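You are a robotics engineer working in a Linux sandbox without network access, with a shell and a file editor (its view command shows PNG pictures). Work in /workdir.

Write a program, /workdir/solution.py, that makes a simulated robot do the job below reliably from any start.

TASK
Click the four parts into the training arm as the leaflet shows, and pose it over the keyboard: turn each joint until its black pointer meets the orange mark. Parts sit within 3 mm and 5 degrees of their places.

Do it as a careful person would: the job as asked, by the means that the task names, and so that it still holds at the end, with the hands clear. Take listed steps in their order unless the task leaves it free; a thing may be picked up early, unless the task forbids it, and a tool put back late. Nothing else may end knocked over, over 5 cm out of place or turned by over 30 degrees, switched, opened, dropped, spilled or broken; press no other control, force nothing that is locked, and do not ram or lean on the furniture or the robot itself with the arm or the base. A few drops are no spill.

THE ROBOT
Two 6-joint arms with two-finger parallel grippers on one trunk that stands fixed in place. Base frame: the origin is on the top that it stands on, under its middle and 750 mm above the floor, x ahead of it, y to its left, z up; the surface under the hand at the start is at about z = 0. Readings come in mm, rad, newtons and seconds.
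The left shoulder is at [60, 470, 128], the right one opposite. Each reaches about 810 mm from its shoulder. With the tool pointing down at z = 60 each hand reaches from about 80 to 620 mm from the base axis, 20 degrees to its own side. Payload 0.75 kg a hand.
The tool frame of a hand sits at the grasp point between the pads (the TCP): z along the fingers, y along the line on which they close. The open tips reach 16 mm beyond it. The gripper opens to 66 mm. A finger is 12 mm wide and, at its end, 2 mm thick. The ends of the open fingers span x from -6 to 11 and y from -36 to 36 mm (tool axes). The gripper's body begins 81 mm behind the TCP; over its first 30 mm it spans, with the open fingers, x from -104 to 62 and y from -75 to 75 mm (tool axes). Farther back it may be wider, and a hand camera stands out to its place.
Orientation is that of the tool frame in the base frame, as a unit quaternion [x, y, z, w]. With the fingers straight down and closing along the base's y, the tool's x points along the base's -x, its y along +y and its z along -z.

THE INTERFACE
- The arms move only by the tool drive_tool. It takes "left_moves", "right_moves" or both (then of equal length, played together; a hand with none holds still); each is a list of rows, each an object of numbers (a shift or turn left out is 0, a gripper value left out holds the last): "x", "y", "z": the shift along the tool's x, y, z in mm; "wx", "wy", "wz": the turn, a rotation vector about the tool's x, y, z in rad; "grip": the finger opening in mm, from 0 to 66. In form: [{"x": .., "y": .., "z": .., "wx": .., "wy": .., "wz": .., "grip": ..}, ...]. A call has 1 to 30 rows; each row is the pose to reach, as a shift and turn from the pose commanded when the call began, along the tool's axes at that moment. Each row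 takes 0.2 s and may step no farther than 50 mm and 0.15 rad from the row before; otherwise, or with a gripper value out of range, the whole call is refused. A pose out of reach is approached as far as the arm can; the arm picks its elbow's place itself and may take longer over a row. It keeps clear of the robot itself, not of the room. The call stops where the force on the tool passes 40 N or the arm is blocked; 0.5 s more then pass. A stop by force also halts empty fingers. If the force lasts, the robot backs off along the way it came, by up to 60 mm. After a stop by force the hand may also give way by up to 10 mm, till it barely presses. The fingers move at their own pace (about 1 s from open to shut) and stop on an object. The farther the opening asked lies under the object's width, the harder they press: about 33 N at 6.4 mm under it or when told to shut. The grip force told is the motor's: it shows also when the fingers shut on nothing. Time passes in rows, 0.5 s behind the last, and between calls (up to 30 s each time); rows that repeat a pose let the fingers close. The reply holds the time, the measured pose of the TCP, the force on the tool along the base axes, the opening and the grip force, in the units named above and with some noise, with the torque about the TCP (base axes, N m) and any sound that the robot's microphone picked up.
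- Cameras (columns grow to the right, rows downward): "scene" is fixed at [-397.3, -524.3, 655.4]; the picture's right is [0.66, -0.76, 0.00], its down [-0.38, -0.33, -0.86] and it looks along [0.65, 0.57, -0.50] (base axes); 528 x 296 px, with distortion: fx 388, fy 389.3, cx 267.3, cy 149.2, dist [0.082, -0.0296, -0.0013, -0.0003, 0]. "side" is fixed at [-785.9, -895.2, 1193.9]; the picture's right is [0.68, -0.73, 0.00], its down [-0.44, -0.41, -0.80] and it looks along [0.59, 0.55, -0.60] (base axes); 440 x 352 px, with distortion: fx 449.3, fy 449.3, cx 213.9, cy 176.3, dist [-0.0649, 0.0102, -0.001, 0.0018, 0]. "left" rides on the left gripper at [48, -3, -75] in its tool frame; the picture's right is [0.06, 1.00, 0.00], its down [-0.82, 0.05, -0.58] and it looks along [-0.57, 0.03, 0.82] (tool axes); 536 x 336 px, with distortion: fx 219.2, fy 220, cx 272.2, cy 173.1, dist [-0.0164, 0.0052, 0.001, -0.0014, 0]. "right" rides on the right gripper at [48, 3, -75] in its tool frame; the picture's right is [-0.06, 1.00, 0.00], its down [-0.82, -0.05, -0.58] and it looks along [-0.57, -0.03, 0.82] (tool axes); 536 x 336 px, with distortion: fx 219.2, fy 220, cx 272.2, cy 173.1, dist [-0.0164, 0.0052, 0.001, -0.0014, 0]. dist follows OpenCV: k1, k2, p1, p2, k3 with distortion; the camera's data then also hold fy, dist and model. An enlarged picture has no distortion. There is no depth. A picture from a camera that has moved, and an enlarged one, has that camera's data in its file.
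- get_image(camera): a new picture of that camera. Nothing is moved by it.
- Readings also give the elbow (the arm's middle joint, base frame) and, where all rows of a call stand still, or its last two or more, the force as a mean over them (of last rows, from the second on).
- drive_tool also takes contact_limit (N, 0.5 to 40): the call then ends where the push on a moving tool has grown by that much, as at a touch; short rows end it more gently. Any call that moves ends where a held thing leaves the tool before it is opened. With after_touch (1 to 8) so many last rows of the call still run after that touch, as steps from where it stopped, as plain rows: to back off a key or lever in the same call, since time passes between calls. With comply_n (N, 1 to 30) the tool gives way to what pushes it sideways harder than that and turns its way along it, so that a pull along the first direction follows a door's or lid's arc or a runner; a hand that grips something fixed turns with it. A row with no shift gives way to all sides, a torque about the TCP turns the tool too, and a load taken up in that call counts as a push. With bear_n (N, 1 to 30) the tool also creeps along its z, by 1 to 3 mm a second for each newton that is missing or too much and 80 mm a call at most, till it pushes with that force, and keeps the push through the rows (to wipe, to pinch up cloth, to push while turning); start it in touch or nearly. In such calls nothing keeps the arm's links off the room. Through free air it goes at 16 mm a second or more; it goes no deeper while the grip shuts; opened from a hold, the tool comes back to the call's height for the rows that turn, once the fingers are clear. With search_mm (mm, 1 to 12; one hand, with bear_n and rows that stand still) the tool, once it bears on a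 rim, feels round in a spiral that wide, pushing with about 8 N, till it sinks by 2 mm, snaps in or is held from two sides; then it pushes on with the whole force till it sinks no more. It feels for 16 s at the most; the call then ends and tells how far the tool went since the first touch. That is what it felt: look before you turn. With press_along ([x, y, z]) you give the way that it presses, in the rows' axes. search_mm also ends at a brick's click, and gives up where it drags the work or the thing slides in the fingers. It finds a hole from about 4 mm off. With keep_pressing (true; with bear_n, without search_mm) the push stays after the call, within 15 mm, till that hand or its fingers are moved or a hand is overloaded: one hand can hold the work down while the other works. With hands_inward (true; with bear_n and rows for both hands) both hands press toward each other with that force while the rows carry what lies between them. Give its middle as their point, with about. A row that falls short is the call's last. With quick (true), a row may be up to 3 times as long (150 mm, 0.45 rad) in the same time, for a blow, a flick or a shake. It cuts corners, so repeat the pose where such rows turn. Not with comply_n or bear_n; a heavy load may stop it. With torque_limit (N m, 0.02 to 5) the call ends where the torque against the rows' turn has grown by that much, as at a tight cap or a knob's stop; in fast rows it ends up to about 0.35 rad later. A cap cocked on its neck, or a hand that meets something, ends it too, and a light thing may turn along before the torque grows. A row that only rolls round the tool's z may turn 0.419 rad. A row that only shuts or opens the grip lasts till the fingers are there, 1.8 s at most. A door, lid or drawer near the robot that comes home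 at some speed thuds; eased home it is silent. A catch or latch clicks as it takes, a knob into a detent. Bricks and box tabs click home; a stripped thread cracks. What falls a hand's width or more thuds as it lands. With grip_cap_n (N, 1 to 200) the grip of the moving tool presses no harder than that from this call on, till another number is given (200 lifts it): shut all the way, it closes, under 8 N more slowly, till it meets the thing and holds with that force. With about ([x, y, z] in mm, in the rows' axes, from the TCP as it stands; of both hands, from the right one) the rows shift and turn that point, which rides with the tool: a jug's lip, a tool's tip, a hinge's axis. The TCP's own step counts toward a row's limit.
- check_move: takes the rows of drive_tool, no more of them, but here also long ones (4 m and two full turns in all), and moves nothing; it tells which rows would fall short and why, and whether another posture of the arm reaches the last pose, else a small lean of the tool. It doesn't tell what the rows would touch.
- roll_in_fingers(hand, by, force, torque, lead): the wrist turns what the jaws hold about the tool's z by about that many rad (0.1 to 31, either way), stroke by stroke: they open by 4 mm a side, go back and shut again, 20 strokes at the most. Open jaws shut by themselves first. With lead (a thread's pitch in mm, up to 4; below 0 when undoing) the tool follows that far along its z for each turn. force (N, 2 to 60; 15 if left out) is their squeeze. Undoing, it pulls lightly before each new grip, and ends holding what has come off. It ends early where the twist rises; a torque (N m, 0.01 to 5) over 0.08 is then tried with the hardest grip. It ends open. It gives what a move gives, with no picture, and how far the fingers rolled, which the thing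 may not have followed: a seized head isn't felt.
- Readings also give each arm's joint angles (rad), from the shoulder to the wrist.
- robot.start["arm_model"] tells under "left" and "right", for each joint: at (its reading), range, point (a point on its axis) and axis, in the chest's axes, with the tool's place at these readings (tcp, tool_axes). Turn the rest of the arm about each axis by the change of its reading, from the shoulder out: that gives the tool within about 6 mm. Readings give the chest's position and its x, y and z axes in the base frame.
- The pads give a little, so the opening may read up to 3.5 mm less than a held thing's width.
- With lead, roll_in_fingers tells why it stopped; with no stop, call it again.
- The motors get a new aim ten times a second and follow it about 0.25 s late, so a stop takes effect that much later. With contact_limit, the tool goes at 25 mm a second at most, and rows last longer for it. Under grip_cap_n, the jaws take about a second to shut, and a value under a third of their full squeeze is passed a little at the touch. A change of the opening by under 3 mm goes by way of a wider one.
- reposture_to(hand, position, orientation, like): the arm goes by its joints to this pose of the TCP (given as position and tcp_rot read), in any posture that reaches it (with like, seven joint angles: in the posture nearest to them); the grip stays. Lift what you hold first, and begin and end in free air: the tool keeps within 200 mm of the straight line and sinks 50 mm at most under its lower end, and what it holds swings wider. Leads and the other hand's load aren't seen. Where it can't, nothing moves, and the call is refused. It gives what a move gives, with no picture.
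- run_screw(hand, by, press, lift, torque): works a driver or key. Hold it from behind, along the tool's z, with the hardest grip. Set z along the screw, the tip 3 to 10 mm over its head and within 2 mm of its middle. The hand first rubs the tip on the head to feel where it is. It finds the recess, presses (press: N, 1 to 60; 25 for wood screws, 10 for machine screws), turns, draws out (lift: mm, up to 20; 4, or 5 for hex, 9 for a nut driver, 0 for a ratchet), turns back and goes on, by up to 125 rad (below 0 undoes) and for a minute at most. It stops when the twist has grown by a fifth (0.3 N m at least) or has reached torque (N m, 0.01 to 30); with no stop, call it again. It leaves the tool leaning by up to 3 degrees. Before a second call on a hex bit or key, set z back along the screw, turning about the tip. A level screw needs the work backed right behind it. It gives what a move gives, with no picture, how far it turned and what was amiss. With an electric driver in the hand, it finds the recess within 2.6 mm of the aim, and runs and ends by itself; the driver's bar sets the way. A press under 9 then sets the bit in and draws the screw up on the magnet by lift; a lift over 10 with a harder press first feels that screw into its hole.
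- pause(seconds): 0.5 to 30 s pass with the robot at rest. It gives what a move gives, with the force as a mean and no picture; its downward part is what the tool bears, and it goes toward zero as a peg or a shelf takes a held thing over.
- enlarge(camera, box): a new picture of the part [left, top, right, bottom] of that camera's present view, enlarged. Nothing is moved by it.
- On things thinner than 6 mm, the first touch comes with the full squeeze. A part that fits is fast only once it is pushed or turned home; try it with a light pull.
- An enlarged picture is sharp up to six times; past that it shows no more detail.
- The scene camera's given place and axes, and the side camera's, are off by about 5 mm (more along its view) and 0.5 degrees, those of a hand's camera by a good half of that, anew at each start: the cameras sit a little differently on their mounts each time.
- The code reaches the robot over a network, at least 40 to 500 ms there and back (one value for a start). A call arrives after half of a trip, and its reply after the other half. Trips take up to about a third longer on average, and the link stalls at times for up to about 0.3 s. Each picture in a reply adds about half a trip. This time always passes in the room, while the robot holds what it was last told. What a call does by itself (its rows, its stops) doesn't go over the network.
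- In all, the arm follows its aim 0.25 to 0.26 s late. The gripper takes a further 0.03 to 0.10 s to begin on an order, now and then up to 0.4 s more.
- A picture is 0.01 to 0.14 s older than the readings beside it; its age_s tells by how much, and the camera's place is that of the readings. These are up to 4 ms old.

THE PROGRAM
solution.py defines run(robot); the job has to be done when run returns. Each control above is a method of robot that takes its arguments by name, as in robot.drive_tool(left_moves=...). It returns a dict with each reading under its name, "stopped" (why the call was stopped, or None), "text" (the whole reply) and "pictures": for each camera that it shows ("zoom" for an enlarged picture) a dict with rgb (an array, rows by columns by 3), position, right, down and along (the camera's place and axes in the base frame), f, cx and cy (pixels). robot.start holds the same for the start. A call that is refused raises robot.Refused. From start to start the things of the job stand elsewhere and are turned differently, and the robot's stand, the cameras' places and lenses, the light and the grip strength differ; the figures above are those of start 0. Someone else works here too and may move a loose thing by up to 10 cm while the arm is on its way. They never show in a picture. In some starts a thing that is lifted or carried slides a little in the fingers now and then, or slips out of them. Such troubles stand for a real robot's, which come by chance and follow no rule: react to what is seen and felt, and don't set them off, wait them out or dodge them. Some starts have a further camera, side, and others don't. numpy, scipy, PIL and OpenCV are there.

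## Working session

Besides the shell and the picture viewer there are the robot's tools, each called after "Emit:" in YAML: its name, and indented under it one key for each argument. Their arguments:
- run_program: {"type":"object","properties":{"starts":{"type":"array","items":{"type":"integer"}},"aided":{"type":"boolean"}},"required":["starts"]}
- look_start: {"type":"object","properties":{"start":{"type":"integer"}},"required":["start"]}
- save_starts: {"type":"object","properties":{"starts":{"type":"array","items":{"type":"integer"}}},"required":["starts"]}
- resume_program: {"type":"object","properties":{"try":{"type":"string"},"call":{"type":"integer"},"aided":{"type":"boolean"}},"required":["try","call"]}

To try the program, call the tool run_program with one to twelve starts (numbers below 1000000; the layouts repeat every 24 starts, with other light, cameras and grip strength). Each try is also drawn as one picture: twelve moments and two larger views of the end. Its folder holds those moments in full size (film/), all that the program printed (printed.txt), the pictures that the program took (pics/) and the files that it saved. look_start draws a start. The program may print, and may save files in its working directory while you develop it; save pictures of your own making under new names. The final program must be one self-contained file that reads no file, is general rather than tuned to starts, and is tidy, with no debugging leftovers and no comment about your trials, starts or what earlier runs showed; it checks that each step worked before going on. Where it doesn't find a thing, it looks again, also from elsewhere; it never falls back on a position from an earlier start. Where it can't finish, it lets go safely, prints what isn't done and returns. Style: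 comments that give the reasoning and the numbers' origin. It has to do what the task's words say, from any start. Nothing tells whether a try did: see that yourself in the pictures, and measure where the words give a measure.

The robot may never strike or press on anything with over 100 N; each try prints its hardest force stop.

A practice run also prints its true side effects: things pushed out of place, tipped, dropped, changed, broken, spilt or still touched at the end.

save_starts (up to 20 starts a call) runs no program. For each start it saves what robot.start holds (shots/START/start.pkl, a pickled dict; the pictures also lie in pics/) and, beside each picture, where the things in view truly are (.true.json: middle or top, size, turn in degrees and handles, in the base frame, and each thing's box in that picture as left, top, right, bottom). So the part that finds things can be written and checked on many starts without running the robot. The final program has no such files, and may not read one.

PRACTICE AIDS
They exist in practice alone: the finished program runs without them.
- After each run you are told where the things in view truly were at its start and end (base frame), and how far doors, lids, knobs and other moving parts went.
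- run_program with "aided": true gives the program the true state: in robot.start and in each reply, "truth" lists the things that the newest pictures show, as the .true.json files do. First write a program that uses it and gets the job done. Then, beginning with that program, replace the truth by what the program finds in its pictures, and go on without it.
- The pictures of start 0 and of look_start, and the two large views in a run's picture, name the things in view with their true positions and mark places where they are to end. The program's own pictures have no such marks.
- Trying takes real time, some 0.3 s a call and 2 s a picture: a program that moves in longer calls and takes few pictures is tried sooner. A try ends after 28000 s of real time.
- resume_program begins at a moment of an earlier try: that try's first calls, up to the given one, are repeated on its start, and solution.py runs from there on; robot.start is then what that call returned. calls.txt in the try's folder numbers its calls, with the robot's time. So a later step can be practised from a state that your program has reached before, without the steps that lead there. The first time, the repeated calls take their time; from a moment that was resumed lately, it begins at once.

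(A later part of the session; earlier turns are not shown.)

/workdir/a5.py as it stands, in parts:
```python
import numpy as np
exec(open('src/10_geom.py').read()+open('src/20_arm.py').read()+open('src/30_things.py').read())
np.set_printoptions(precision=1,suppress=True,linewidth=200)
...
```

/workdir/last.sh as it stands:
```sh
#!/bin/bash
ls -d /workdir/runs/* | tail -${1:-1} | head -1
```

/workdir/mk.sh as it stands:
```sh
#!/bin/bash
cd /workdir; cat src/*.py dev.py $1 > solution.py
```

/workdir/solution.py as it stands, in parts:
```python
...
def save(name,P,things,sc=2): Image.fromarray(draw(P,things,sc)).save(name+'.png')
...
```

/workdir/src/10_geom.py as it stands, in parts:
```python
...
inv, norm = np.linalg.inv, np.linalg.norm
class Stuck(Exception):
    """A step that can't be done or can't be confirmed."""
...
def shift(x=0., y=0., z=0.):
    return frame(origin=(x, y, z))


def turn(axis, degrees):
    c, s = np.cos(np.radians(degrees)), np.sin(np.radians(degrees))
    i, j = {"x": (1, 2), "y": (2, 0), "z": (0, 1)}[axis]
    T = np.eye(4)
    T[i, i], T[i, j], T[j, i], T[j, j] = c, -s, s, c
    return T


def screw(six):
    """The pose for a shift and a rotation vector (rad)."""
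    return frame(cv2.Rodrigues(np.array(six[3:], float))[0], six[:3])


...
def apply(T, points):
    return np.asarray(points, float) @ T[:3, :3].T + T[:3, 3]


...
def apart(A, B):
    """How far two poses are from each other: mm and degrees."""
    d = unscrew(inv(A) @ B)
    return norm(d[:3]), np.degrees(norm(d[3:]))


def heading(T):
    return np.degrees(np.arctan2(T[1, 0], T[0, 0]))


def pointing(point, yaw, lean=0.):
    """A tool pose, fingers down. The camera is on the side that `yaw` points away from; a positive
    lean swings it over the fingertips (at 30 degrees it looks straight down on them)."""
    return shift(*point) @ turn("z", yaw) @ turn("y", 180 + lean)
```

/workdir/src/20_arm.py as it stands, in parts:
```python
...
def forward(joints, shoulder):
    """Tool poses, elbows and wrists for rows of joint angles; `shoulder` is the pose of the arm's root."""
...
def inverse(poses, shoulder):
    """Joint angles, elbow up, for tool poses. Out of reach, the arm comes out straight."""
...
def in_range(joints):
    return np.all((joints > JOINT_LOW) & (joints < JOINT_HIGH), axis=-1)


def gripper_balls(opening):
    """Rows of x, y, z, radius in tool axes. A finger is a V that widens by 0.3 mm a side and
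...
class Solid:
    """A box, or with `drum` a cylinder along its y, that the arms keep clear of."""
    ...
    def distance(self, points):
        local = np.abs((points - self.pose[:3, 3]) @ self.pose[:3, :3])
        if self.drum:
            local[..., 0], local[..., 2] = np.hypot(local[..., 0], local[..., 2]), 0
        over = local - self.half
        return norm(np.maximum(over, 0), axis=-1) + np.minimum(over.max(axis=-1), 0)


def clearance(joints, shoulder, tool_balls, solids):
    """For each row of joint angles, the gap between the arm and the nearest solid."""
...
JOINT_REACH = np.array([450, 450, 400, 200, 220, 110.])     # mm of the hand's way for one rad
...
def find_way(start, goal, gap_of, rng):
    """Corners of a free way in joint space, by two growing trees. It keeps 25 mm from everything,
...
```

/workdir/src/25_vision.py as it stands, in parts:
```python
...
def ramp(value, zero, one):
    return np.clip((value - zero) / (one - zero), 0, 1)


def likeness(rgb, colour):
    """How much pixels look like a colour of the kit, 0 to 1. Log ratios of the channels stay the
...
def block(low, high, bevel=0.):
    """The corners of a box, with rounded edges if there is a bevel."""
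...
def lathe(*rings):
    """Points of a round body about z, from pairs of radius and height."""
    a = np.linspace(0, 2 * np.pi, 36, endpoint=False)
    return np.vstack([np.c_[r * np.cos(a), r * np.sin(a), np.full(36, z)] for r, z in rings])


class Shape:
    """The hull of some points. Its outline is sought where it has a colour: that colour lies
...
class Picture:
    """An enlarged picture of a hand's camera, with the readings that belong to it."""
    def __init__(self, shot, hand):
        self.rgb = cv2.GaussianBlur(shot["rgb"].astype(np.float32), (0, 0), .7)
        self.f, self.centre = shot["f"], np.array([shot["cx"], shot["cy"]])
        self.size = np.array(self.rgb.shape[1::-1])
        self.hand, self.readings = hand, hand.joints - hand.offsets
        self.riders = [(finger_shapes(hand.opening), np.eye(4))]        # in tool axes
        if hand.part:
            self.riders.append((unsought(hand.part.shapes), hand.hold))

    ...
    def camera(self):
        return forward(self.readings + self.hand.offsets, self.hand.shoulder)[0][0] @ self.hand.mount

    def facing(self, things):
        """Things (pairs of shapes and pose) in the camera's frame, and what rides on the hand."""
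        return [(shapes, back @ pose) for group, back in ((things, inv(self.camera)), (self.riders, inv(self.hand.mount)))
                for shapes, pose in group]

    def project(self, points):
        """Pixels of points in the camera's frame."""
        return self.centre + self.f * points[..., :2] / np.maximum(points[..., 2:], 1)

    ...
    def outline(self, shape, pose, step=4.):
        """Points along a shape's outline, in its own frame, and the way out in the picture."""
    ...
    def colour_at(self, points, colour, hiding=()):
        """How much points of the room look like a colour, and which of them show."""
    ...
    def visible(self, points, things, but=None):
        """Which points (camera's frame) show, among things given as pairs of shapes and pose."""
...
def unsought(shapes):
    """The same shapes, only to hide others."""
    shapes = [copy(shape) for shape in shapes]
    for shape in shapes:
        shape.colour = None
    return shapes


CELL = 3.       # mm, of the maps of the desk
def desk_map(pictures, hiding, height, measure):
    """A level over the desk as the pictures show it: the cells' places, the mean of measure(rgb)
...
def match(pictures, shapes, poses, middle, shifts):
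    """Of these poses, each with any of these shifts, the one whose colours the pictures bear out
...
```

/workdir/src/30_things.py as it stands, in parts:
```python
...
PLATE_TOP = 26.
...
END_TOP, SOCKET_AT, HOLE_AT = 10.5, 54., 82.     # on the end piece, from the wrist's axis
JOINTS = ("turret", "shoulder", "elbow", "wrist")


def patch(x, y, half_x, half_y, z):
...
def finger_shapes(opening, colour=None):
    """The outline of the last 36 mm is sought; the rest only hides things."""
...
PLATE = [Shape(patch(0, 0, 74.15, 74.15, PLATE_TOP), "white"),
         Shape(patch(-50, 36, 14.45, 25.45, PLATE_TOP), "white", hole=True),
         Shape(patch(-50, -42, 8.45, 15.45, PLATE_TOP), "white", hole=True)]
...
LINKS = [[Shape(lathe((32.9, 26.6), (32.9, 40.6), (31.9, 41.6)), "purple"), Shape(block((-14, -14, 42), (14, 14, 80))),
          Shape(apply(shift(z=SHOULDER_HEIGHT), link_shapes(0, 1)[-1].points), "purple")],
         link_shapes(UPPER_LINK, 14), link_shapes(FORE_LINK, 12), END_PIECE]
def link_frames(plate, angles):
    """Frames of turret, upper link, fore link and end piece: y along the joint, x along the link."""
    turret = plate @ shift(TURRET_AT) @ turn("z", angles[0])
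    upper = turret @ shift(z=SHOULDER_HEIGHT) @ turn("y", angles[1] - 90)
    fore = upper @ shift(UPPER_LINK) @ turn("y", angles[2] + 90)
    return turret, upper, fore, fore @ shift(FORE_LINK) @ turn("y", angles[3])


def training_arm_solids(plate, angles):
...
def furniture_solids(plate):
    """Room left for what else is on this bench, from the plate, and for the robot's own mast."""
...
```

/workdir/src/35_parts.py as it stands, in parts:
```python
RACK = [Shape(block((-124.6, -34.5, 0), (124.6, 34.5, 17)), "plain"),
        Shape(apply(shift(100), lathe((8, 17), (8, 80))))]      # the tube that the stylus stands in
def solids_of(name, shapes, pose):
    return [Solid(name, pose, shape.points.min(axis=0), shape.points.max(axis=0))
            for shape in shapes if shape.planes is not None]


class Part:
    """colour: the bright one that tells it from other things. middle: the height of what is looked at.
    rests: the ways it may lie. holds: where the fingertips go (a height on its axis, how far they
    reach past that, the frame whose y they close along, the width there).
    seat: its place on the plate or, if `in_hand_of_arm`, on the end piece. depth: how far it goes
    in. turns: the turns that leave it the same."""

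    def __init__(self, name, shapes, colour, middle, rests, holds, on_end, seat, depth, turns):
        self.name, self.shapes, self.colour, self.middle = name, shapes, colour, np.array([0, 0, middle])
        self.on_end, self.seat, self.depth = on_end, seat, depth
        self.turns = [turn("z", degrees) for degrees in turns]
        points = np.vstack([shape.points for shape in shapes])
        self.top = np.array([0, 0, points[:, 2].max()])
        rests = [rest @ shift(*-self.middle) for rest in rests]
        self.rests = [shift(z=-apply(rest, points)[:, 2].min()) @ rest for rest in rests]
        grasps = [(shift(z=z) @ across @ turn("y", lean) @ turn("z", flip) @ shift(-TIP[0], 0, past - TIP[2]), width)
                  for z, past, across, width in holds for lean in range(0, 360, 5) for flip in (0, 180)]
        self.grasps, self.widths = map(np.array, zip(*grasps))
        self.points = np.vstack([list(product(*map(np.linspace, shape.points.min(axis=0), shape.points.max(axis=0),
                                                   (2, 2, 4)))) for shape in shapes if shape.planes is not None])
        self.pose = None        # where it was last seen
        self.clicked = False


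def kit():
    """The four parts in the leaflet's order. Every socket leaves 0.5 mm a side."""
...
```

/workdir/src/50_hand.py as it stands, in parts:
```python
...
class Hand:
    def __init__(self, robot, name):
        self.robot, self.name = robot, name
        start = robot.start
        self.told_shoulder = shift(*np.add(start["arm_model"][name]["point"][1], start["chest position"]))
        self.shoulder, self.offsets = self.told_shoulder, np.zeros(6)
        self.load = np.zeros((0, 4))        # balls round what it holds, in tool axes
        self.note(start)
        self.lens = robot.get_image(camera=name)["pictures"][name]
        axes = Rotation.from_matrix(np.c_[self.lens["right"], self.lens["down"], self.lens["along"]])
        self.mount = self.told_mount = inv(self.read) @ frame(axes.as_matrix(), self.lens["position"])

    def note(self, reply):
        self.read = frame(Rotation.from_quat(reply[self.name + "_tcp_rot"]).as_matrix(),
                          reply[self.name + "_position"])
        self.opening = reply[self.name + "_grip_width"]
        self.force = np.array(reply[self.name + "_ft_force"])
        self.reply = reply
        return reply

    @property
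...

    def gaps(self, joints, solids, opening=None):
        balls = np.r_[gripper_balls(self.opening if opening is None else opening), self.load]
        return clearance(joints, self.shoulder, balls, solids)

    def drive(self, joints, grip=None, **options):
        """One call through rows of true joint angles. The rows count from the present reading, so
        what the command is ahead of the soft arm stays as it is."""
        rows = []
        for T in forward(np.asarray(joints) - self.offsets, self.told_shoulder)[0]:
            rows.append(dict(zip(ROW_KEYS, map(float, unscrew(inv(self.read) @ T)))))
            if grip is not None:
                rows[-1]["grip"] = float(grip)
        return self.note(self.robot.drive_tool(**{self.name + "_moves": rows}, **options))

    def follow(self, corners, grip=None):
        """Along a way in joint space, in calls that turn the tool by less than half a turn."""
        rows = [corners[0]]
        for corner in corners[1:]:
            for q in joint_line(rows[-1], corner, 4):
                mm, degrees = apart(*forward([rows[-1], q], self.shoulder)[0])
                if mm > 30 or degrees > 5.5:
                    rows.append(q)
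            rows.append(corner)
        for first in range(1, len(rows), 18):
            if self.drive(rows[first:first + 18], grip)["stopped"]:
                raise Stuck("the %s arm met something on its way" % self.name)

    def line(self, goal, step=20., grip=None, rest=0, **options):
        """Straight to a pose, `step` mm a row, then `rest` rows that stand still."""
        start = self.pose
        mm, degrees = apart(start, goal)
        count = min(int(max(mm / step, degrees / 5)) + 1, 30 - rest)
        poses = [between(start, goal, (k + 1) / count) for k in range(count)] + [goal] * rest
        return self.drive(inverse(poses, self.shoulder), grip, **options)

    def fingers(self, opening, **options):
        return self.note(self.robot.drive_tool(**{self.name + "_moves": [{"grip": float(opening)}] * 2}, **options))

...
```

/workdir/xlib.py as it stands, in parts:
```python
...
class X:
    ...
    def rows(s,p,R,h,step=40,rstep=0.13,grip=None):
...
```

```bash
cd /workdir && python3 - <<'EOF'
p='src/50_hand.py'; s=open(p).read()
s=s.replace('''        self.load = np.zeros((0, 4))        # balls round what it holds, in tool axes
''','''        self.part = self.hold = None        # what it holds, and that thing's pose in tool axes
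''')
s=s.replace('''    def gaps(self, joints, solids, opening=None):
        balls = np.r_[gripper_balls(self.opening if opening is None else opening), self.load]
        return clearance(joints, self.shoulder, balls, solids)
''','''    def gaps(self, joints, solids, opening=None):
        balls = gripper_balls(self.opening if opening is None else opening)
        if self.part:
            balls = np.r_[balls, np.insert(apply(self.hold, self.part.points), 3, 1., axis=1)]
        return clearance(joints, self.shoulder, balls, solids)

    def room(self, poses, solids, opening=None):
        """The gap at each of these tool poses; far below 0 where the arm can't take it."""
        joints = inverse(poses, self.shoulder)
        room, able = np.full(len(joints), -100.), in_range(joints)
        if able.any():
            room[able] = self.gaps(joints[able], solids, opening)
        return room

    def bulk(self):
        """This arm as the other one has to keep clear of it."""
        _, elbow, wrist = forward(self.joints, self.shoulder)
        ends = np.r_[elbow, wrist, self.shoulder[None, :3, 3]]
        return [Solid("arm", self.pose, (-130, -100, -240), (90, 100, 30)),
                Solid("arm", np.eye(4), ends.min(axis=0) - 45, ends.max(axis=0) + 45)]
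''')
s=s.replace('''            rows.append(corner)
        for first in range(1, len(rows), 18):
            if self.drive(rows[first:first + 18], grip)["stopped"]:
                raise Stuck("the %s arm met something on its way" % self.name)
''','''            rows += [corner] * 2            # the arm follows late and would cut the corner
        for first in range(1, len(rows), 18):
            self.drive(rows[first:first + 18], grip)

    def go(self, goal, solids, grip=None, spare=0.):
        """Round the solids to a pose; False if there is no way."""
        joints, opening = inverse(goal, self.shoulder)[0], max(self.opening, grip or 0)
        way = find_way(self.joints, joints, lambda q: self.gaps(q, solids, opening) - spare, self.rng)
        if way is None or not in_range(joints):
            return False
        self.follow(way, grip)
        return True
''')
s=s.replace('''        return self.note(self.robot.drive_tool(**{self.name + "_moves": rows}, **options))

    def follow''','''        reply = self.note(self.robot.drive_tool(**{self.name + "_moves": rows}, **options))
        if reply["stopped"] and not options:
            raise Stuck("the %s arm was stopped: %s" % (self.name, reply["stopped"]))
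        return reply

    def follow''')
s=s.replace('''        self.robot, self.name = robot, name
''','''        self.robot, self.name, self.rng = robot, name, np.random.default_rng(0)
''')
s=s.replace('''    def fingers(self''','''    def settle(self, goal, within=1.5, step=10., tries=4):
        """To a pose by the readings. Friction leaves the arm up to 5 mm short, so each call adds
        what is still missing."""
        for _ in range(tries):
            self.line(goal, step, rest=1)
            if apart(self.pose, goal)[0] < within:
                return

    def lower(self, point, goal, within=1., step=3.):
        """Bring a point of the tool down to a place. The tool isn't turned and never sent back up:
        either would wind up the command against friction and then let go with a jump."""
        for _ in range(12):
            miss = goal - apply(self.pose, point)
            if norm(miss[:2]) < within and miss[2] > -within / 2:
                return
            self.line(shift(*miss[:2], min(miss[2], 0)) @ self.pose, step, rest=1)

    def fingers(self''')
s=s.replace('''        self.reply = reply
        return reply
''','''        self.snaps += "snap" in reply.get("text", "")
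        self.reply = reply
        return reply
''')
s=s.replace('''        self.note(start)
''','''        self.snaps = 0                      # how many the microphone has heard
        self.note(start)
''')
open(p,'w').write(s)

p='src/30_things.py'; s=open(p).read()
s=s.replace('''JOINTS = ("turret", "shoulder", "elbow", "wrist")
''','''JOINTS = ("turret", "shoulder", "elbow", "wrist")
SCALES = ((-45, 135), (-30, 75), (-75, 45), (-75, 75))      # degrees; the dials have a tick every 15
''')
open(p,'w').write(s)
p='src/35_parts.py'; s=open(p).read()
s=s.replace("if `in_hand_of_arm`","if `on_end`")
s=s.replace('''        self.pose = None        # where it was last seen
        self.clicked = False
''','''        self.pose = None        # where it was last seen lying
        self.seated = self.clicked = False

    def signs(self, rgb):
        """What gives it away from afar. Of the battery's stripe little shows, so its body counts too."""
        like = likeness(rgb, self.colour)
        return like + ramp(likeness(rgb, "black"), .15, .45) / 2 if self.shapes[-1].planes is None else like
''')
open(p,'w').write(s)
EOF
cat > src/60_bench.py <<'EOF'


# ---------------------------------------------------------------------------------------------
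# The bench: finding out where everything is, with the left hand's camera.
# ---------------------------------------------------------------------------------------------

# What a calibration solves for, and how far each may be off: the height (mm) and lean (rad) of the
# arm's root, five joints' offsets, the camera on its mount, the plate's x, y and heading (degrees).
CALIBRATION = np.r_[3, .006, .006, [.035] * 5, [3] * 3, [.004] * 3, 300, 300, 30]
ARM_NAMES = ("turret", "upper link", "fore link", "end piece")


def viewpoint(point, distance, azimuth, tilt, upside_down):
    """The tool's pose for seeing a point 14 degrees off the tool's z, clear of the fingertips."""
    tool = pointing(point, azimuth + 180, 14 + tilt) if upside_down else pointing(point, azimuth, 14 - tilt)
    return tool @ shift(*-apply(shift(48, 0, -75) @ turn("y", -14), (0, 0, distance)))


class Bench:
    def __init__(self, robot):
        self.hand, self.other = Hand(robot, "left"), Hand(robot, "right")
        self.parts = kit()
        self.plate = self.angles = self.marks = self.rack = None
        self.end = None         # the end piece's pose, as last seen from close by
        self.overview = []

    def seat(self, part):
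        return (self.end if part.on_end else self.plate) @ part.seat

    def placed(self):
        """The parts that aren't in the hand, each with its pose."""
        return [(part, self.seat(part) if part.seated else part.pose) for part in self.parts
                if part is not self.hand.part and (part.seated or part.pose is not None)]

    def things(self):
        """Shapes and pose of all that has been seen, by name."""
        things = {part.name: (part.shapes, pose) for part, pose in self.placed()}
        things.update(zip(ARM_NAMES, zip(LINKS, link_frames(self.plate, self.angles)[:3] + (self.end,))))
        if self.rack is not None:
            things["rack"] = RACK, self.rack
        return things

    def solids(self, but=None, clutter=False):
        """What the arm keeps clear of. The clutter is a layer over the desk as high as a loose part
        may stand, for one can be moved at any time; at first it covers the folded training arm."""
        solids = self.other.bulk()
        if self.angles is None:
            solids += furniture_solids(shift(170, 160)) + furniture_solids(shift(170, 260))
        else:
            solids += furniture_solids(self.plate) + training_arm_solids(self.plate, self.angles)
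            for name, (shapes, pose) in self.things().items():
                if name not in ARM_NAMES and name != but:
                    solids += solids_of(name, shapes, pose)
        if clutter:
            height = 270 if self.angles is None else 110 if self.rack is None else 55
            solids.append(Solid("clutter", np.eye(4), (30, -200, 0), (430, 380, height)))
        return solids

    def go(self, goal, grip=None):
        if not self.hand.go(goal, self.solids(clutter=True), grip):
            raise Stuck("there is no free way for the hand")

    def look(self, point, distance, zoom, tilt, unlike=(), azimuths=range(0, 360, 15)):
        """A picture of a point, at about this tilt from straight down, with nothing in the way and
        from another side than the pictures `unlike`."""
        hand, solids = self.hand, self.solids(clutter=True)
        options = list(product((distance, 1.25 * distance), azimuths, tilt + np.array([0, -10, 10, -20]), (0, 1)))
        poses = np.array([viewpoint(point, *option) for option in options])
        far, _, tilts, _ = np.array(options).T
        eyes = (poses @ hand.mount)[:, :3, 3]
        cost = far / distance * 6 + np.abs(tilts - tilt) / 8
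        cost += norm((inverse(poses, hand.shoulder) - hand.joints) * JOINT_REACH, axis=1) / 500
        for picture in unlike:
            before = picture.camera[:3, 3] - point
            cost += 5 * ramp((eyes - point) @ before / far / norm(before), .5, 1)
        round_it = point + lathe((12, 0))[::9]
        rays = round_it + np.linspace(.05, .9, 30)[:, None, None, None] * (eyes[:, None] - round_it)
        blocked = [(solid.distance(rays) < 0).any(axis=0) for solid in solids[:-1] if solid.distance(point) > 0
                   and solid.name != "desk"]
        cost += 12 * np.any(blocked, axis=0).mean(axis=1)
        able = hand.room(poses, solids, 66) > 22
        for k in np.flatnonzero(able)[np.argsort(cost[able])][:6]:
            if hand.go(poses[k], solids, 66):
                return hand.picture(point, zoom)
        raise Stuck("the camera can't get a view")

    def refine(self, pictures, name, shapes, pose, pivot, spread, reaches=(16, 8, 4, 2, 2)):
        """A thing's pose fitted to the pictures, and the share of its outline that was found.
        `spread` is how far it may be off, in mm and degrees about the frame `pivot`."""
        others = [(unsought(others), at) for other, (others, at) in self.things().items() if other != name]

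        def moved(x):
            return pivot @ screw(x) @ inv(pivot) @ pose

        x, share = fit(lambda x: [(picture, picture.facing([(shapes, moved(x))] + others)) for picture in pictures],
                       np.zeros(6), np.r_[spread[:3], np.radians(spread[3:])], reaches)
        return moved(x), share

    # ----- the robot's own errors, and the training arm -----

    def adopt(self, x):
        """Take over the numbers of a calibration, and the training arm's angles if they follow."""
        hand = self.hand
        hand.shoulder = hand.told_shoulder @ screw([0, 0, x[0], x[1], x[2], 0])
        hand.offsets, hand.mount = np.r_[0, x[3:8]], hand.told_mount @ screw(x[8:14])
        self.plate = shift(*x[14:16]) @ turn("z", x[16])
        if len(x) > 17:
            self.set_angles(x[17:])

    def set_angles(self, angles):
        self.angles, self.end = np.array(angles, float), link_frames(self.plate, angles)[3]

    def calibrate(self, pictures, x):
        """The hand's readings are off by up to 25 mm, nearly all of it from steady offsets of the
        joints. The plate and the hand's own fingers, seen from many sides, give these."""
        for picture in pictures:
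            picture.riders = [(finger_shapes(picture.opening, "black"), np.eye(4))]

        def scene(x):
            self.adopt(x)
            things = [(PLATE, self.plate)] + (list(self.things().values()) if len(x) > 17 else [])
            return [(picture, picture.facing(things)) for picture in pictures]

        x, share = fit(scene, x, np.r_[CALIBRATION, [5] * 4][:len(x)], (16, 8, 4, 2, 2), np.r_[np.zeros(14), x[14:]])
        self.adopt(x)
        return x, share

    def find_plate(self):
        """From high above the training arm: pictures of its white plate, and a first calibration."""
        corners = PLATE[0].points
        pictures, sightings, aim = [], [], np.array([200, 200, PLATE_TOP])
        for _ in range(8):
            pictures.append(self.look(aim, 420, 1.3, 30, pictures))
            cells, white, count = desk_map(pictures[-1:], [], PLATE_TOP, lambda rgb: likeness(rgb, "white"))
            white = ramp(white / np.percentile(white[count > 0], 99), .3, .55)
            plate, merit = find_slab(cells, (white - .4) * count * (cells[..., 1] > -50), (75, 75), range(-30, 31, 3))
            if merit > .3 and (not sightings or norm(apply(plate, (0, 0, PLATE_TOP)) - aim) < 90):
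                aim = apply(plate, (0, 0, PLATE_TOP))
                sightings.append((pictures[-1], pictures[-1].project(apply(inv(pictures[-1].camera) @ plate, corners))))
            if len(sightings) == 3:
                break
        else:
            raise Stuck("the training arm's plate isn't to be seen")

        def misses(x):
            self.adopt(x)
            return np.concatenate([(picture.project(apply(inv(picture.camera) @ self.plate, corners)) - pixels).ravel() / 3
                                   for picture, pixels in sightings] + [x[:14] / CALIBRATION[:14]])

        x = least_squares(misses, np.r_[np.zeros(14), aim[:2], 0], x_scale=CALIBRATION).x
        pictures = [picture for picture, _ in sightings]
        return pictures, self.calibrate(pictures, x)[0]

    def rough_angles(self, pictures):
        """To 7.5 degrees, the angles that put the drums and then the end piece on purple."""
        def best(options, purple):
            points = np.array([purple(link_frames(self.plate, angles)) for angles in options])
            return options[np.argmax(sum(picture.colour_at(points, "purple")[0].sum(axis=1) for picture in pictures))]

        steps = [np.arange(low, high + 1, 7.5) for low, high in SCALES]
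        drum = apply(turn("x", 90), lathe((20, -10), (20, 10))[::6])
        angles = best(list(product(*steps[:3], [0])), lambda links: np.r_[apply(links[2], drum), apply(links[3], drum)])
        return best([angles[:3] + (wrist,) for wrist in steps[3]],
                    lambda links: apply(links[3], list(product((45, 67, 92), (-9, 9), (-7, 7)))))

    def read_mark(self, joint, pictures):
        """The angle at which a joint's pointer would lie on the middle of the orange mark, or None."""
        degrees = np.arange(SCALES[joint][0] - 12, SCALES[joint][1] + 12.1)
        pointer = [(-r, 0, PLATE_TOP + .2) for r in (46, 49)] if joint == 0 else list(product((-18, -20.5), (-17.2, 17.2), [0]))
        points = [apply(link_frames(self.plate, np.where(np.arange(4) == joint, d, self.angles))[joint], pointer)
                  for d in degrees]
        orange, shown = np.sum([picture.colour_at(points, "orange", self.things().values()) for picture in pictures],
                               axis=(0, 3))
        orange = np.maximum(orange / np.maximum(shown, 2) - .3, 0) * (np.abs(degrees - degrees[orange.argmax()]) < 15)
        if np.count_nonzero(orange) < 6:
            return None
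        mark = orange @ degrees / orange.sum()
        return 15. * round(mark / 15) if abs(mark - 15 * round(mark / 15)) < 3 else mark

    def dial_view(self, joint, unlike):
        """A close picture of a joint's dial."""
        link = link_frames(self.plate, self.angles)[joint]
        if joint == 0:
            return self.look(apply(link, (-25, 0, PLATE_TOP)), 260, 2, 40, unlike)
        sides = [self.angles[0] + side + off for side in (-90, 90) for off in range(-45, 46, 15)]
        return self.look(link[:3, 3], 210, 2.2, 55, unlike, sides)

    def get_bearings(self):
        """Calibrate, get the right arm out of the way, and read the training arm's angles and marks."""
        hand, other = self.hand, self.other
        hand.line(shift(z=max(320 - hand.pose[2, 3], 0)) @ hand.pose, grip=66)
        pictures, x = self.find_plate()
        x, _ = self.calibrate(pictures, np.r_[x, self.rough_angles(pictures)])
        if other.pose[1, 3] > -300:     # it isn't calibrated, so it gets 15 mm more room
            room = furniture_solids(self.plate) + training_arm_solids(self.plate, self.angles) + hand.bulk()
            if not other.go(pointing((170, -400, 300), 0), room + self.solids(clutter=True)[-1:], spare=15):
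                raise Stuck("the right arm can't get out of the way")
        close = []
        for tilt in (25, 45, 30, 50):
            close.append(self.look(apply(self.plate, (-10, 0, PLATE_TOP)), 290, 2, tilt, close))
        x, _ = self.calibrate(pictures + close, x)
        for attempt in range(3):
            close += [self.dial_view(joint, close[-1:]) for joint in range(4)]
            x, share = self.calibrate(pictures + close, x)
            self.marks = [self.read_mark(joint, close) for joint in range(4)]
            if share > .5 and None not in self.marks:
                self.marks = np.array(self.marks)
                return
        raise Stuck("the training arm's pose or its marks can't be made out")

    def see_arm(self):
        """Measure the training arm's angles anew; search for them if they aren't near the last ones."""
        def scene(angles):
            self.set_angles(angles)
            things = [(shapes if name in ARM_NAMES else unsought(shapes), pose) for name, (shapes, pose) in self.things().items()]
            return [(picture, picture.facing(things)) for picture in pictures]

        pictures, expected = [], self.angles
        for attempt in range(3):
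            for tilt in (50, 40):
                middle = apply(link_frames(self.plate, expected)[2], (100, 0, 0))
                pictures.append(self.look(middle, 270, 1.6, tilt, pictures))
            angles, share = fit(scene, self.rough_angles(pictures) if attempt else expected, [4] * 4, (24, 16, 8, 4, 2, 2))
            self.set_angles(angles if share > .6 else expected)
            if share > .6:
                return
        raise Stuck("the training arm's pose can't be made out")

    # ----- the rack and the loose parts -----

    def hiders(self, but=None):
        return [([Shape(block(-solid.half - 2, solid.half + 2))], solid.pose) for solid in self.solids(but)
                if solid.name not in ("desk", "rack", "plate")]

    def survey(self):
        """Pictures of all the free desk round the plate, and from them the rack's pose."""
        earlier, self.overview = self.overview, []
        for k, (x, y) in enumerate(((150, 90), (150, -100), (130, -260), (-50, -270), (-70, -130), (-40, 110))):
            self.overview.append(self.look(apply(self.plate, (x, y, 0)), 380, 1.5, 25, self.overview[-1:] + earlier[k:k + 1]))
        cells, grey, count = desk_map(self.overview, self.hiders(), 17, lambda rgb: likeness(rgb, "plain"))
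        rack, merit = find_slab(cells, (grey - .5) * (count > 0), (125, 35), range(-90, 90, 3))
        if merit < .25:
            raise Stuck("the rack isn't to be seen")
        tube = [(100, 0, z) for z in range(45, 80, 5)]
        rack = max((rack, rack @ turn("z", 180)), key=lambda pose: sum(
            picture.colour_at(apply(pose, tube), "plain")[0].sum() +
            3 * picture.colour_at(apply(pose @ shift(z=25), tube), "yellow")[0].sum() for picture in self.overview))
        self.rack = self.refine(self.overview, "rack", RACK, rack, rack, (4, 4, .1, .1, .1, 3), (8, 4, 2))[0]

    def likely_places(self, part):
        """Spots of the survey that stand out from their surroundings as the part would, best first."""
        places, hiders = [], self.hiders(part.name)
        for height in {round(apply(rest, part.middle)[2] / 15) * 15 + 5 for rest in part.rests}:
            cells, signs, count = desk_map(self.overview, hiders, height, part.signs)
            seen = np.float32(count > 0)
            near, round_it = (cv2.GaussianBlur(signs * seen, (0, 0), mm / CELL) /
                              (cv2.GaussianBlur(seen, (0, 0), mm / CELL) + .15) for mm in (8, 25))
            merit = (near - round_it) * np.minimum(count, 2) / 2
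            peaks = (merit == cv2.dilate(merit, np.ones((15, 15)))) & (merit > .03)
            places += zip(merit[peaks], cells[peaks])
        places = [place for _, place in sorted(places, key=lambda pair: -pair[0])]
        return [place for k, place in enumerate(places) if all(norm((place - p)[:2]) > 30 for p in places[:k])][:4]

    def fit_part(self, part, pictures, pose, spread):
        return self.refine(pictures, part.name, part.shapes, pose, shift(*apply(pose, part.middle)), spread)

    def identify(self, part, place):
        """Look for the part at a place from close by; True if it is there."""
        pictures = []
        for tilt in (35, 50):
            pictures.append(self.look(place, 180, 2.6, tilt, pictures))
        # It may stand on the desk, in a pocket of the rack or on it, in a socket of the plate or on it.
        shifts = np.array(list(product(np.arange(-30, 31, 1.5), np.arange(-30, 31, 1.5), (0, 7, 14, 17, 26))))
        under = shifts + place * [1, 1, 0] - [0, 0, 1]
        bases = [solid for solid in self.solids() if solid.name in ("desk", "rack", "plate")]
        shifts = shifts[np.any([solid.distance(under) < 0 for solid in bases], axis=0)]
        poses = [shift(*place[:2]) @ turn("z", yaw) @ rest for rest in part.rests for yaw in range(0, 360, 15)]
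        pose = match(pictures, part.shapes, poses, part.middle, shifts)
        tilt = 1 if pose[2, 2] > .9 else 4
        pose, share = self.fit_part(part, pictures, pose, (4, 4, 2, tilt, tilt, 8))
        if share < .4:
            return False
        # A low view shows the foot, whose turn counts for the lamp; three starts cover a quarter turn.
        pictures.append(self.look(apply(pose, part.middle), 150, 3.5, 60, pictures))
        pose, share = max((self.fit_part(part, pictures, pose @ turn("z", spin), (2, 2, 2, tilt, tilt, 10))
                           for spin in (0, 30, -30)), key=lambda pair: pair[1])
        if share > .55:
            part.pose = pose
        return share > .55

    def find(self, part):
        """Set part.pose. Look where it last was, then where the survey hints, then survey anew."""
        last, part.pose = part.pose, None
        if last is not None and self.identify(part, apply(last, part.middle)):
            return
        for attempt in range(3):
            if attempt or last is not None or not self.overview:
                self.survey()
            if any(self.identify(part, place) for place in self.likely_places(part)):
                return
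        raise Stuck("the %s isn't to be found" % part.name)
EOF
sed -i 's/        self.hand, self.readings = hand, hand.joints - hand.offsets/        self.hand, self.readings, self.opening = hand, hand.joints - hand.offsets, hand.opening/' src/25_vision.py
cp dev.py dev_old.py
cat > dev.py <<'EOF'

import pickle,time,os
from PIL import Image
np.set_printoptions(precision=1,suppress=True,linewidth=170)
TRUTH={}
LOG=open('log.txt','w')
def log(*a):
    print(*a,file=LOG,flush=True)
def draw(P,things,sc=1):
    im=cv2.resize(np.uint8(P.rgb),None,fx=sc,fy=sc,interpolation=cv2.INTER_CUBIC)
    for shapes,pose in things:
        for s in shapes:
            if not s.colour: continue
            X,out=P.outline(s,pose)
            if not len(X): continue
            ok=P.visible(apply(pose,X),things,s); px=P.project(apply(pose,X))[ok]
            for u in px: cv2.circle(im,tuple(int(k) for k in np.round(((u+.5)*sc-.5)*16)),11,(0,255,255),-1,cv2.LINE_AA,4)
    return im
NFIT=[0]; NCALL=[0]; NOW=[0]
_fit=fit
def fit(scene,start,spread,reaches=(12,6,3,2),centre=None):
    import sys
    x,sh=_fit(scene,start,spread,reaches,centre); NFIT[0]+=1
    f=sys._getframe(1); who=f.f_code.co_name
    while who in('refine','fit_part','<genexpr>','<listcomp>','<lambda>'): f=f.f_back; who=f.f_code.co_name
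    V=scene(x)[-4:]
    Image.fromarray(np.hstack([np.pad(draw(p,t),((0,336-p.rgb.shape[0]),(0,0),(0,0))) for p,t in V])).save('f%03d_%s.jpg'%(NFIT[0],who),quality=88)
    y=np.array(x)
    if len(y)==6: y[3:]=np.degrees(y[3:])
    log('  f%03d %s %.2f'%(NFIT[0],who,sh),np.round(y[14:] if len(y)>14 else y,2).tolist(),[p.number for p,_ in V])
    return x,sh
_pi=Picture.__init__; NPIC=[0]; PICS=[]
def _p(self,shot,hand):
    _pi(self,shot,hand); NPIC[0]+=1; self.number=NPIC[0]
    if KEEP: pickle.dump(dict(shot=shot,read=hand.read,opening=hand.opening,shoulder=hand.shoulder,told=hand.told_shoulder,offsets=hand.offsets,mount=hand.mount,hold=hand.hold),open('p%03d.pkl'%self.number,'wb'))
Picture.__init__=_p; KEEP=True
class Spy:
    def __init__(s,robot): s.r=robot; s.start=robot.start; s.Refused=robot.Refused; s.take(robot.start)
    def take(s,r):
        for t in r.get('truth') or []: TRUTH[t['name']]=t
        NOW[0]=r.get('time_s',NOW[0])
        for l in r.get('text','').split('\n'):
            if 'heard' in l: log('   ** t%.1f'%NOW[0],l)
        if r.get('stopped'): log('   ** t%.1f stopped'%NOW[0],r['stopped'])
    def __getattr__(s,k):
        def call(**a):
            NCALL[0]+=1; r=getattr(s.r,k)(**a); s.take(r); return r
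        return call
def tr(*names):
    return ' '.join('%s %s%s'%(t['name'].split()[-1],t['centre'] if 'now' not in t else '',[t[k] for k in ('yaw','tilt','now') if k in t]) for t in TRUTH.values() if any(n in t['name'] for n in names))
def show(v):
    if isinstance(v,Part): return v.name.split()[0]
    if isinstance(v,np.ndarray) and v.shape==(4,4): return '%s y%.1f t%.1f'%(v[:3,3],heading(v),np.degrees(np.arccos(np.clip(v[2,2],-1,1))))
    if isinstance(v,(np.ndarray,)): return str(v) if v.size<8 else '..'
    if isinstance(v,(list,tuple)): return '('+', '.join(map(show,v))+')' if len(v)<5 else '..'
    if isinstance(v,float): return '%.2f'%v
    return str(v) if isinstance(v,(int,str,bool,np.bool_,np.integer,type(None))) else '.'
def trace(cls,name,after=None):
    f=getattr(cls,name)
    def g(self,*a,**k):
        c0=NCALL[0]
        try: r=f(self,*a,**k)
        except Stuck as e:
            log('%s%s c%d-%d t%.0f STUCK %s'%(name,show(a),c0,NCALL[0],NOW[0],e)); raise
        log('%s%s c%d-%d t%.0f ->'%(name,show(a),c0,NCALL[0],NOW[0]),show(r),after(self,*a) if after else '')
        return r
    setattr(cls,name,g)
trace(Bench,'get_bearings',lambda b:'%s %s marks %s | %s'%(show(b.plate),b.angles,b.marks,tr('training')))
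trace(Bench,'rough_angles'); trace(Bench,'read_mark'); trace(Bench,'likely_places')
trace(Bench,'see_arm',lambda b:'%s | %s'%(b.angles,tr('training')))
trace(Bench,'survey',lambda b:show(b.rack))
trace(Bench,'identify',lambda b,p,_:'%s | %s'%(show(p.pose),tr(p.name)))
_fs=find_slab
def find_slab(*a):
    r=_fs(*a); log('  slab',show(r)); return r
EOF
cat > e20.py <<'EOF'
def run(robot):
    b=Bench(Spy(robot))
    try:
        b.get_bearings()
        for p in b.parts[::-1]: b.find(p)
    except Stuck as e: log('STUCK',e)
    print('\n'*3000)
EOF
./mk.sh e20.py && python3 -c "import solution" && rm -f log.txt
```

```text
(no output)
```

Emit:
run_program:
  starts: [0]
  aided: true

```text
start 0: the program ran to its end; ended at 134 s after 53 calls; force stops 0; side effects: none; picture: runs/032_start0/film.png
truly, at the start (base frame, mm): battery pack middle [152.0, -51.0, 18.0], turned -7.0 degrees; radio receiver middle [282.0, 144.0, 25.0], turned 177.0 degrees; signal lamp middle [366.0, 90.0, 16.0], turned 40.0 degrees; stylus middle [307.0, 53.0, 63.0], turned 2.0 degrees; usb stick middle [372.0, -192.0, 154.0], turned -177.0 degrees; training arm elbow middle [192.0, 274.0, 166.0], turned to 45.0 degrees (shut -75.0, open 45.0); training arm wrist middle [192.0, 348.0, 145.0], turned to -45.0 degrees (shut -75.0, open 75.0); training arm shoulder middle [192.0, 210.0, 196.0], turned to 0.0 degrees (shut -30.0, open 75.0); left mouse button middle [322.0, -44.0, 23.0], slid to -0.0 (shut 0.0, open 1.0); scroll wheel middle [325.0, -59.0, 22.0], turned to -0.0 degrees (shut 0.0, open 360.0); right mouse button middle [318.0, -73.0, 23.0], slid to -0.0 (shut 0.0, open 1.0); disc tray middle [451.0, -214.0, 262.0], slid to 0.0 (shut 0.0, open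 130.0); mouse middle [295.0, -55.0, 18.0], turned -98.0 degrees; keypad point key middle [469.0, 21.0, 20.0], slid to -0.0 (shut 0.0, open 4.0); keypad enter key middle [479.0, 2.0, 21.0], slid to -0.0 (shut 0.0, open 4.0); keypad zero key middle [468.0, 49.0, 20.0], slid to -0.0 (shut 0.0, open 4.0)
truly, at the end (base frame, mm): battery pack middle [152.0, -51.0, 18.0], turned -7.0 degrees; radio receiver middle [282.0, 144.0, 25.0], turned 177.0 degrees; signal lamp middle [366.0, 90.0, 16.0], turned 40.0 degrees; stylus middle [307.0, 53.0, 63.0], turned 2.0 degrees; training arm shoulder middle [180.0, 233.0, 192.0], turned to 17.6 degrees (shut -30.0, open 75.0); training arm elbow middle [156.0, 278.0, 144.0], turned to 45.0 degrees (shut -75.0, open 45.0); left alt key middle [461.0, 356.0, 20.0], slid to -0.0 (shut 0.0, open 4.0); left system key middle [460.0, 380.0, 20.0], slid to -0.0 (shut 0.0, open 4.0); left control key middle [460.0, 406.0, 20.0], slid to -0.0 (shut 0.0, open 4.0); letter z key middle [480.0, 369.0, 22.0], slid to -0.0 (shut 0.0, open 4.0); letter x key middle [480.0, 350.0, 22.0], slid to -0.0 (shut 0.0, open 4.0); left shift key middle [479.0, 400.0, 22.0], slid to -0.0 (shut 0.0, open 4.0); letter c key middle [481.0, 331.0, 22.0], slid to -0.0 (shut 0.0, open 4.0); fan lead middle [328.0, 488.0, 19.0]; space key middle [462.0, 290.0, 20.0], slid to -0.0 (shut 0.0, open 4.0); letter v key middle [481.0, 311.0, 22.0], slid to -0.0 (shut 0.0, open 4.0)
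truly, parts that move: training arm elbow turns from -75 (shut) to 45 (open) degrees: 45 at the start, 45 to 45 on the way, 45 at the end; training arm wrist turns from -75 (shut) to 75 (open) degrees: -45 at the start, -45 to -44.2 on the way, -44.2 at the end; training arm shoulder turns from -30 (shut) to 75 (open) degrees: 0 at the start, 0 to 22.8 on the way, 17.6 at the end; left mouse button slides from 0 (shut) to 1 (open) mm: -0 at the start, -0 to -0 on the way, -0 at the end; scroll wheel turns from 0 (shut) to 360 (open) degrees: -0 at the start, -0 to -0 on the way, -0 at the end; right mouse button slides from 0 (shut) to 1 (open) mm: -0 at the start, -0 to -0 on the way, -0 at the end; disc tray slides from 0 (shut) to 130 (open) mm: 0 at the start, 0 to 0 on the way, 0 at the end; keypad point key slides from 0 (shut) to 4 (open) mm: -0 at the start, -0 to -0 on the way, -0 at the end
```

```bash
cd /workdir && cat $(./last.sh)/log.txt; cut -c1-150 $(./last.sh)/calls.txt | head -60; ls $(./last.sh)
```

```text
  slab ([129. 123.   0.] y-27.0 t0.0, .)
  slab ([174. 201.   0.] y0.0 t0.0, .)
  slab ([174. 201.   0.] y0.0 t0.0, .)
  slab ([171. 213.   0.] y-3.0 t0.0, .)
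  f001 calibrate 0.88 [166.11, 206.33, -1.37] [2, 3, 4]
rough_angles((., ., .)) c14-14 t29 -> (15.00, 52.50, -22.50, -7.50) 
  f002 calibrate 0.76 [166.31, 206.2, -1.24, 15.68, 55.14, -22.5, -7.5] [2, 3, 4]
   ** t49.6 heard: click
   ** t55.0 heard: click, click
  f003 calibrate 0.68 [165.43, 206.22, -2.55, 18.26, 55.87, -22.5, -7.5] [5, 6, 7, 8]
  f004 calibrate 0.60 [166.53, 207.22, -1.99, 17.46, 54.72, -19.81, -8.4] [9, 10, 11, 12]
read_mark(0, ..) c35-35 t88 -> None 
read_mark(1, ..) c35-35 t88 -> None 
read_mark(2, ..) c35-35 t88 -> None 
read_mark(3, ..) c35-35 t88 -> None 
  f005 calibrate 0.59 [166.52, 207.06, -2.12, 17.24, 54.79, -19.1, -9.98] [13, 14, 15, 16]
read_mark(0, ..) c45-45 t113 -> None 
read_mark(1, ..) c45-45 t113 -> None 
read_mark(2, ..) c45-45 t113 -> None 
read_mark(3, ..) c45-45 t113 -> None 
  f006 calibrate 0.59 [166.64, 207.28, -2.02, 17.49, 53.3, -18.95, -3.51] [17, 18, 19, 20]
read_mark(0, ..) c53-53 t134 -> None 
read_mark(1, ..) c53-53 t134 -> None 
read_mark(2, ..) c53-53 t134 -> None 
read_mark(3, ..) c53-53 t134 -> None 
get_bearings() c2-53 t134 STUCK the training arm's pose or its marks can't be made out
STUCK the training arm's pose or its marks can't be made out
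1 0.2 s get_image
2 0.6 s get_image
3 2.3 s drive_tool
4 7.1 s drive_tool
5 8.7 s drive_tool
6 8.9 s enlarge
7 14.2 s drive_tool
8 16.4 s drive_tool
9 16.7 s enlarge
10 18.7 s drive_tool
11 19.0 s enlarge
12 24.4 s drive_tool
13 28.6 s drive_tool
14 28.9 s enlarge
15 38.5 s drive_tool
16 39.9 s drive_tool
17 44.2 s drive_tool
18 44.5 s enlarge
19 49.6 s drive_tool
20 49.9 s enlarge
21 55.0 s drive_tool
22 56.8 s drive_tool
23 57.1 s enlarge
24 60.2 s drive_tool
25 60.5 s enlarge
26 68.0 s drive_tool
27 68.4 s enlarge
28 70.7 s drive_tool
29 71.1 s enlarge
30 75.9 s drive_tool
31 79.5 s drive_tool
32 79.8 s enlarge
33 84.6 s drive_tool
34 87.6 s drive_tool
35 87.9 s enlarge
36 97.0 s drive_tool
37 98.8 s drive_tool
38 99.1 s enlarge
39 101.7 s drive_tool
40 102.0 s enlarge
41 106.8 s drive_tool
42 107.1 s enlarge
43 112.0 s drive_tool
44 113.2 s drive_tool
45 113.5 s enlarge
46 121.8 s drive_tool
47 122.1 s enlarge
48 124.3 s drive_tool
49 124.6 s enlarge
50 129.4 s drive_tool
51 129.8 s enlarge
52 133.6 s drive_tool
53 134.0 s enlarge
calls.txt
f001_calibrate.jpg
f002_calibrate.jpg
f003_calibrate.jpg
f004_calibrate.jpg
f005_calibrate.jpg
f006_calibrate.jpg
film
film.png
log.txt
p001.pkl
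p002.pkl
p003.pkl
p004.pkl
p005.pkl
p006.pkl
p007.pkl
p008.pkl
p009.pkl
p010.pkl
p011.pkl
p012.pkl
p013.pkl
p014.pkl
p015.pkl
p016.pkl
p017.pkl
p018.pkl
p019.pkl
p020.pkl
pics
printed.txt
solution.py
```

View /workdir/runs/032_start0/film.png

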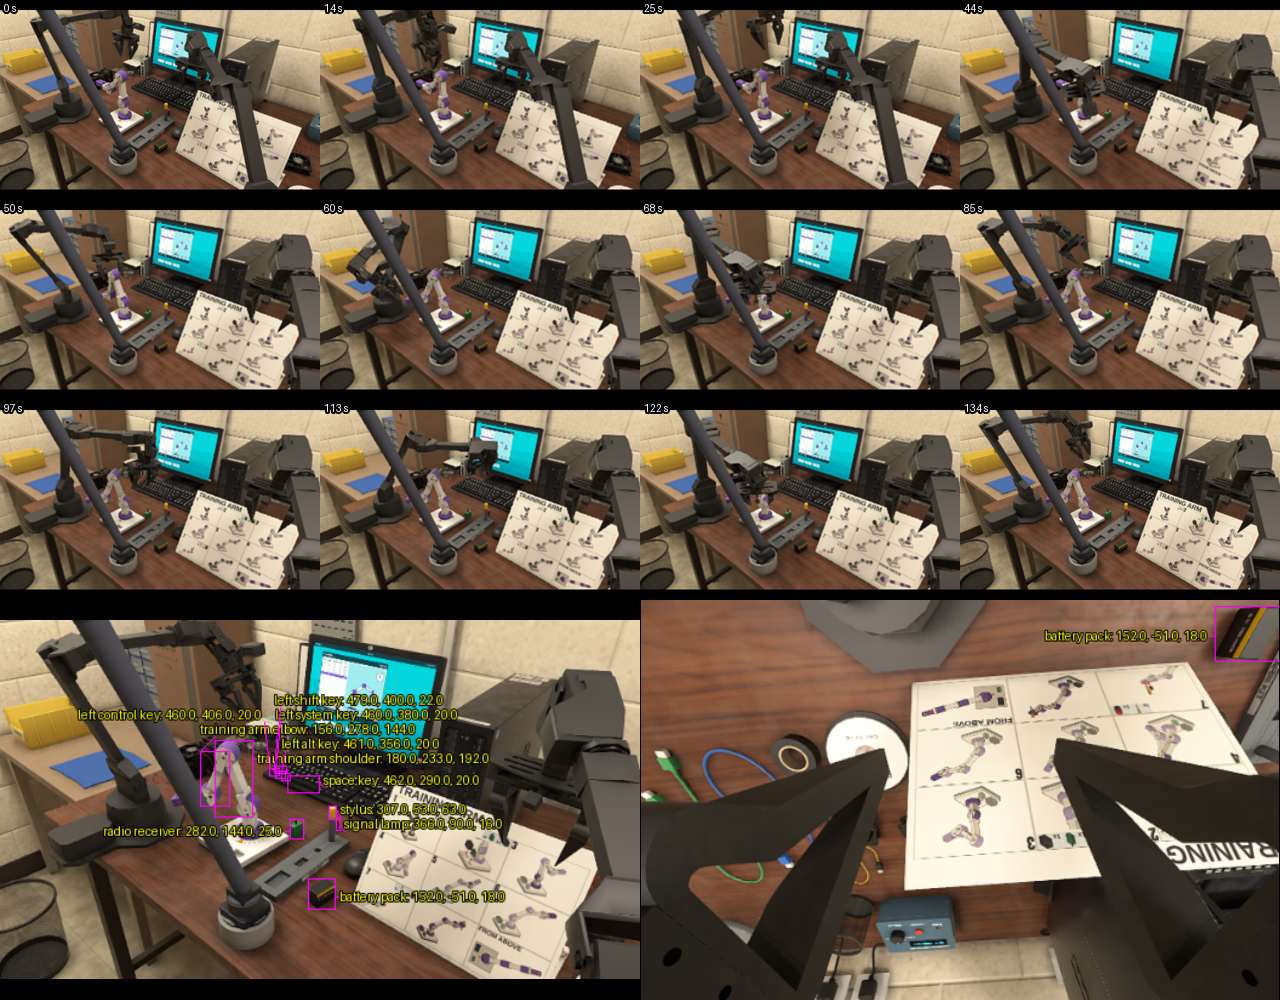

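View /workdir/runs/032_start0/f002_calibrate.jpg

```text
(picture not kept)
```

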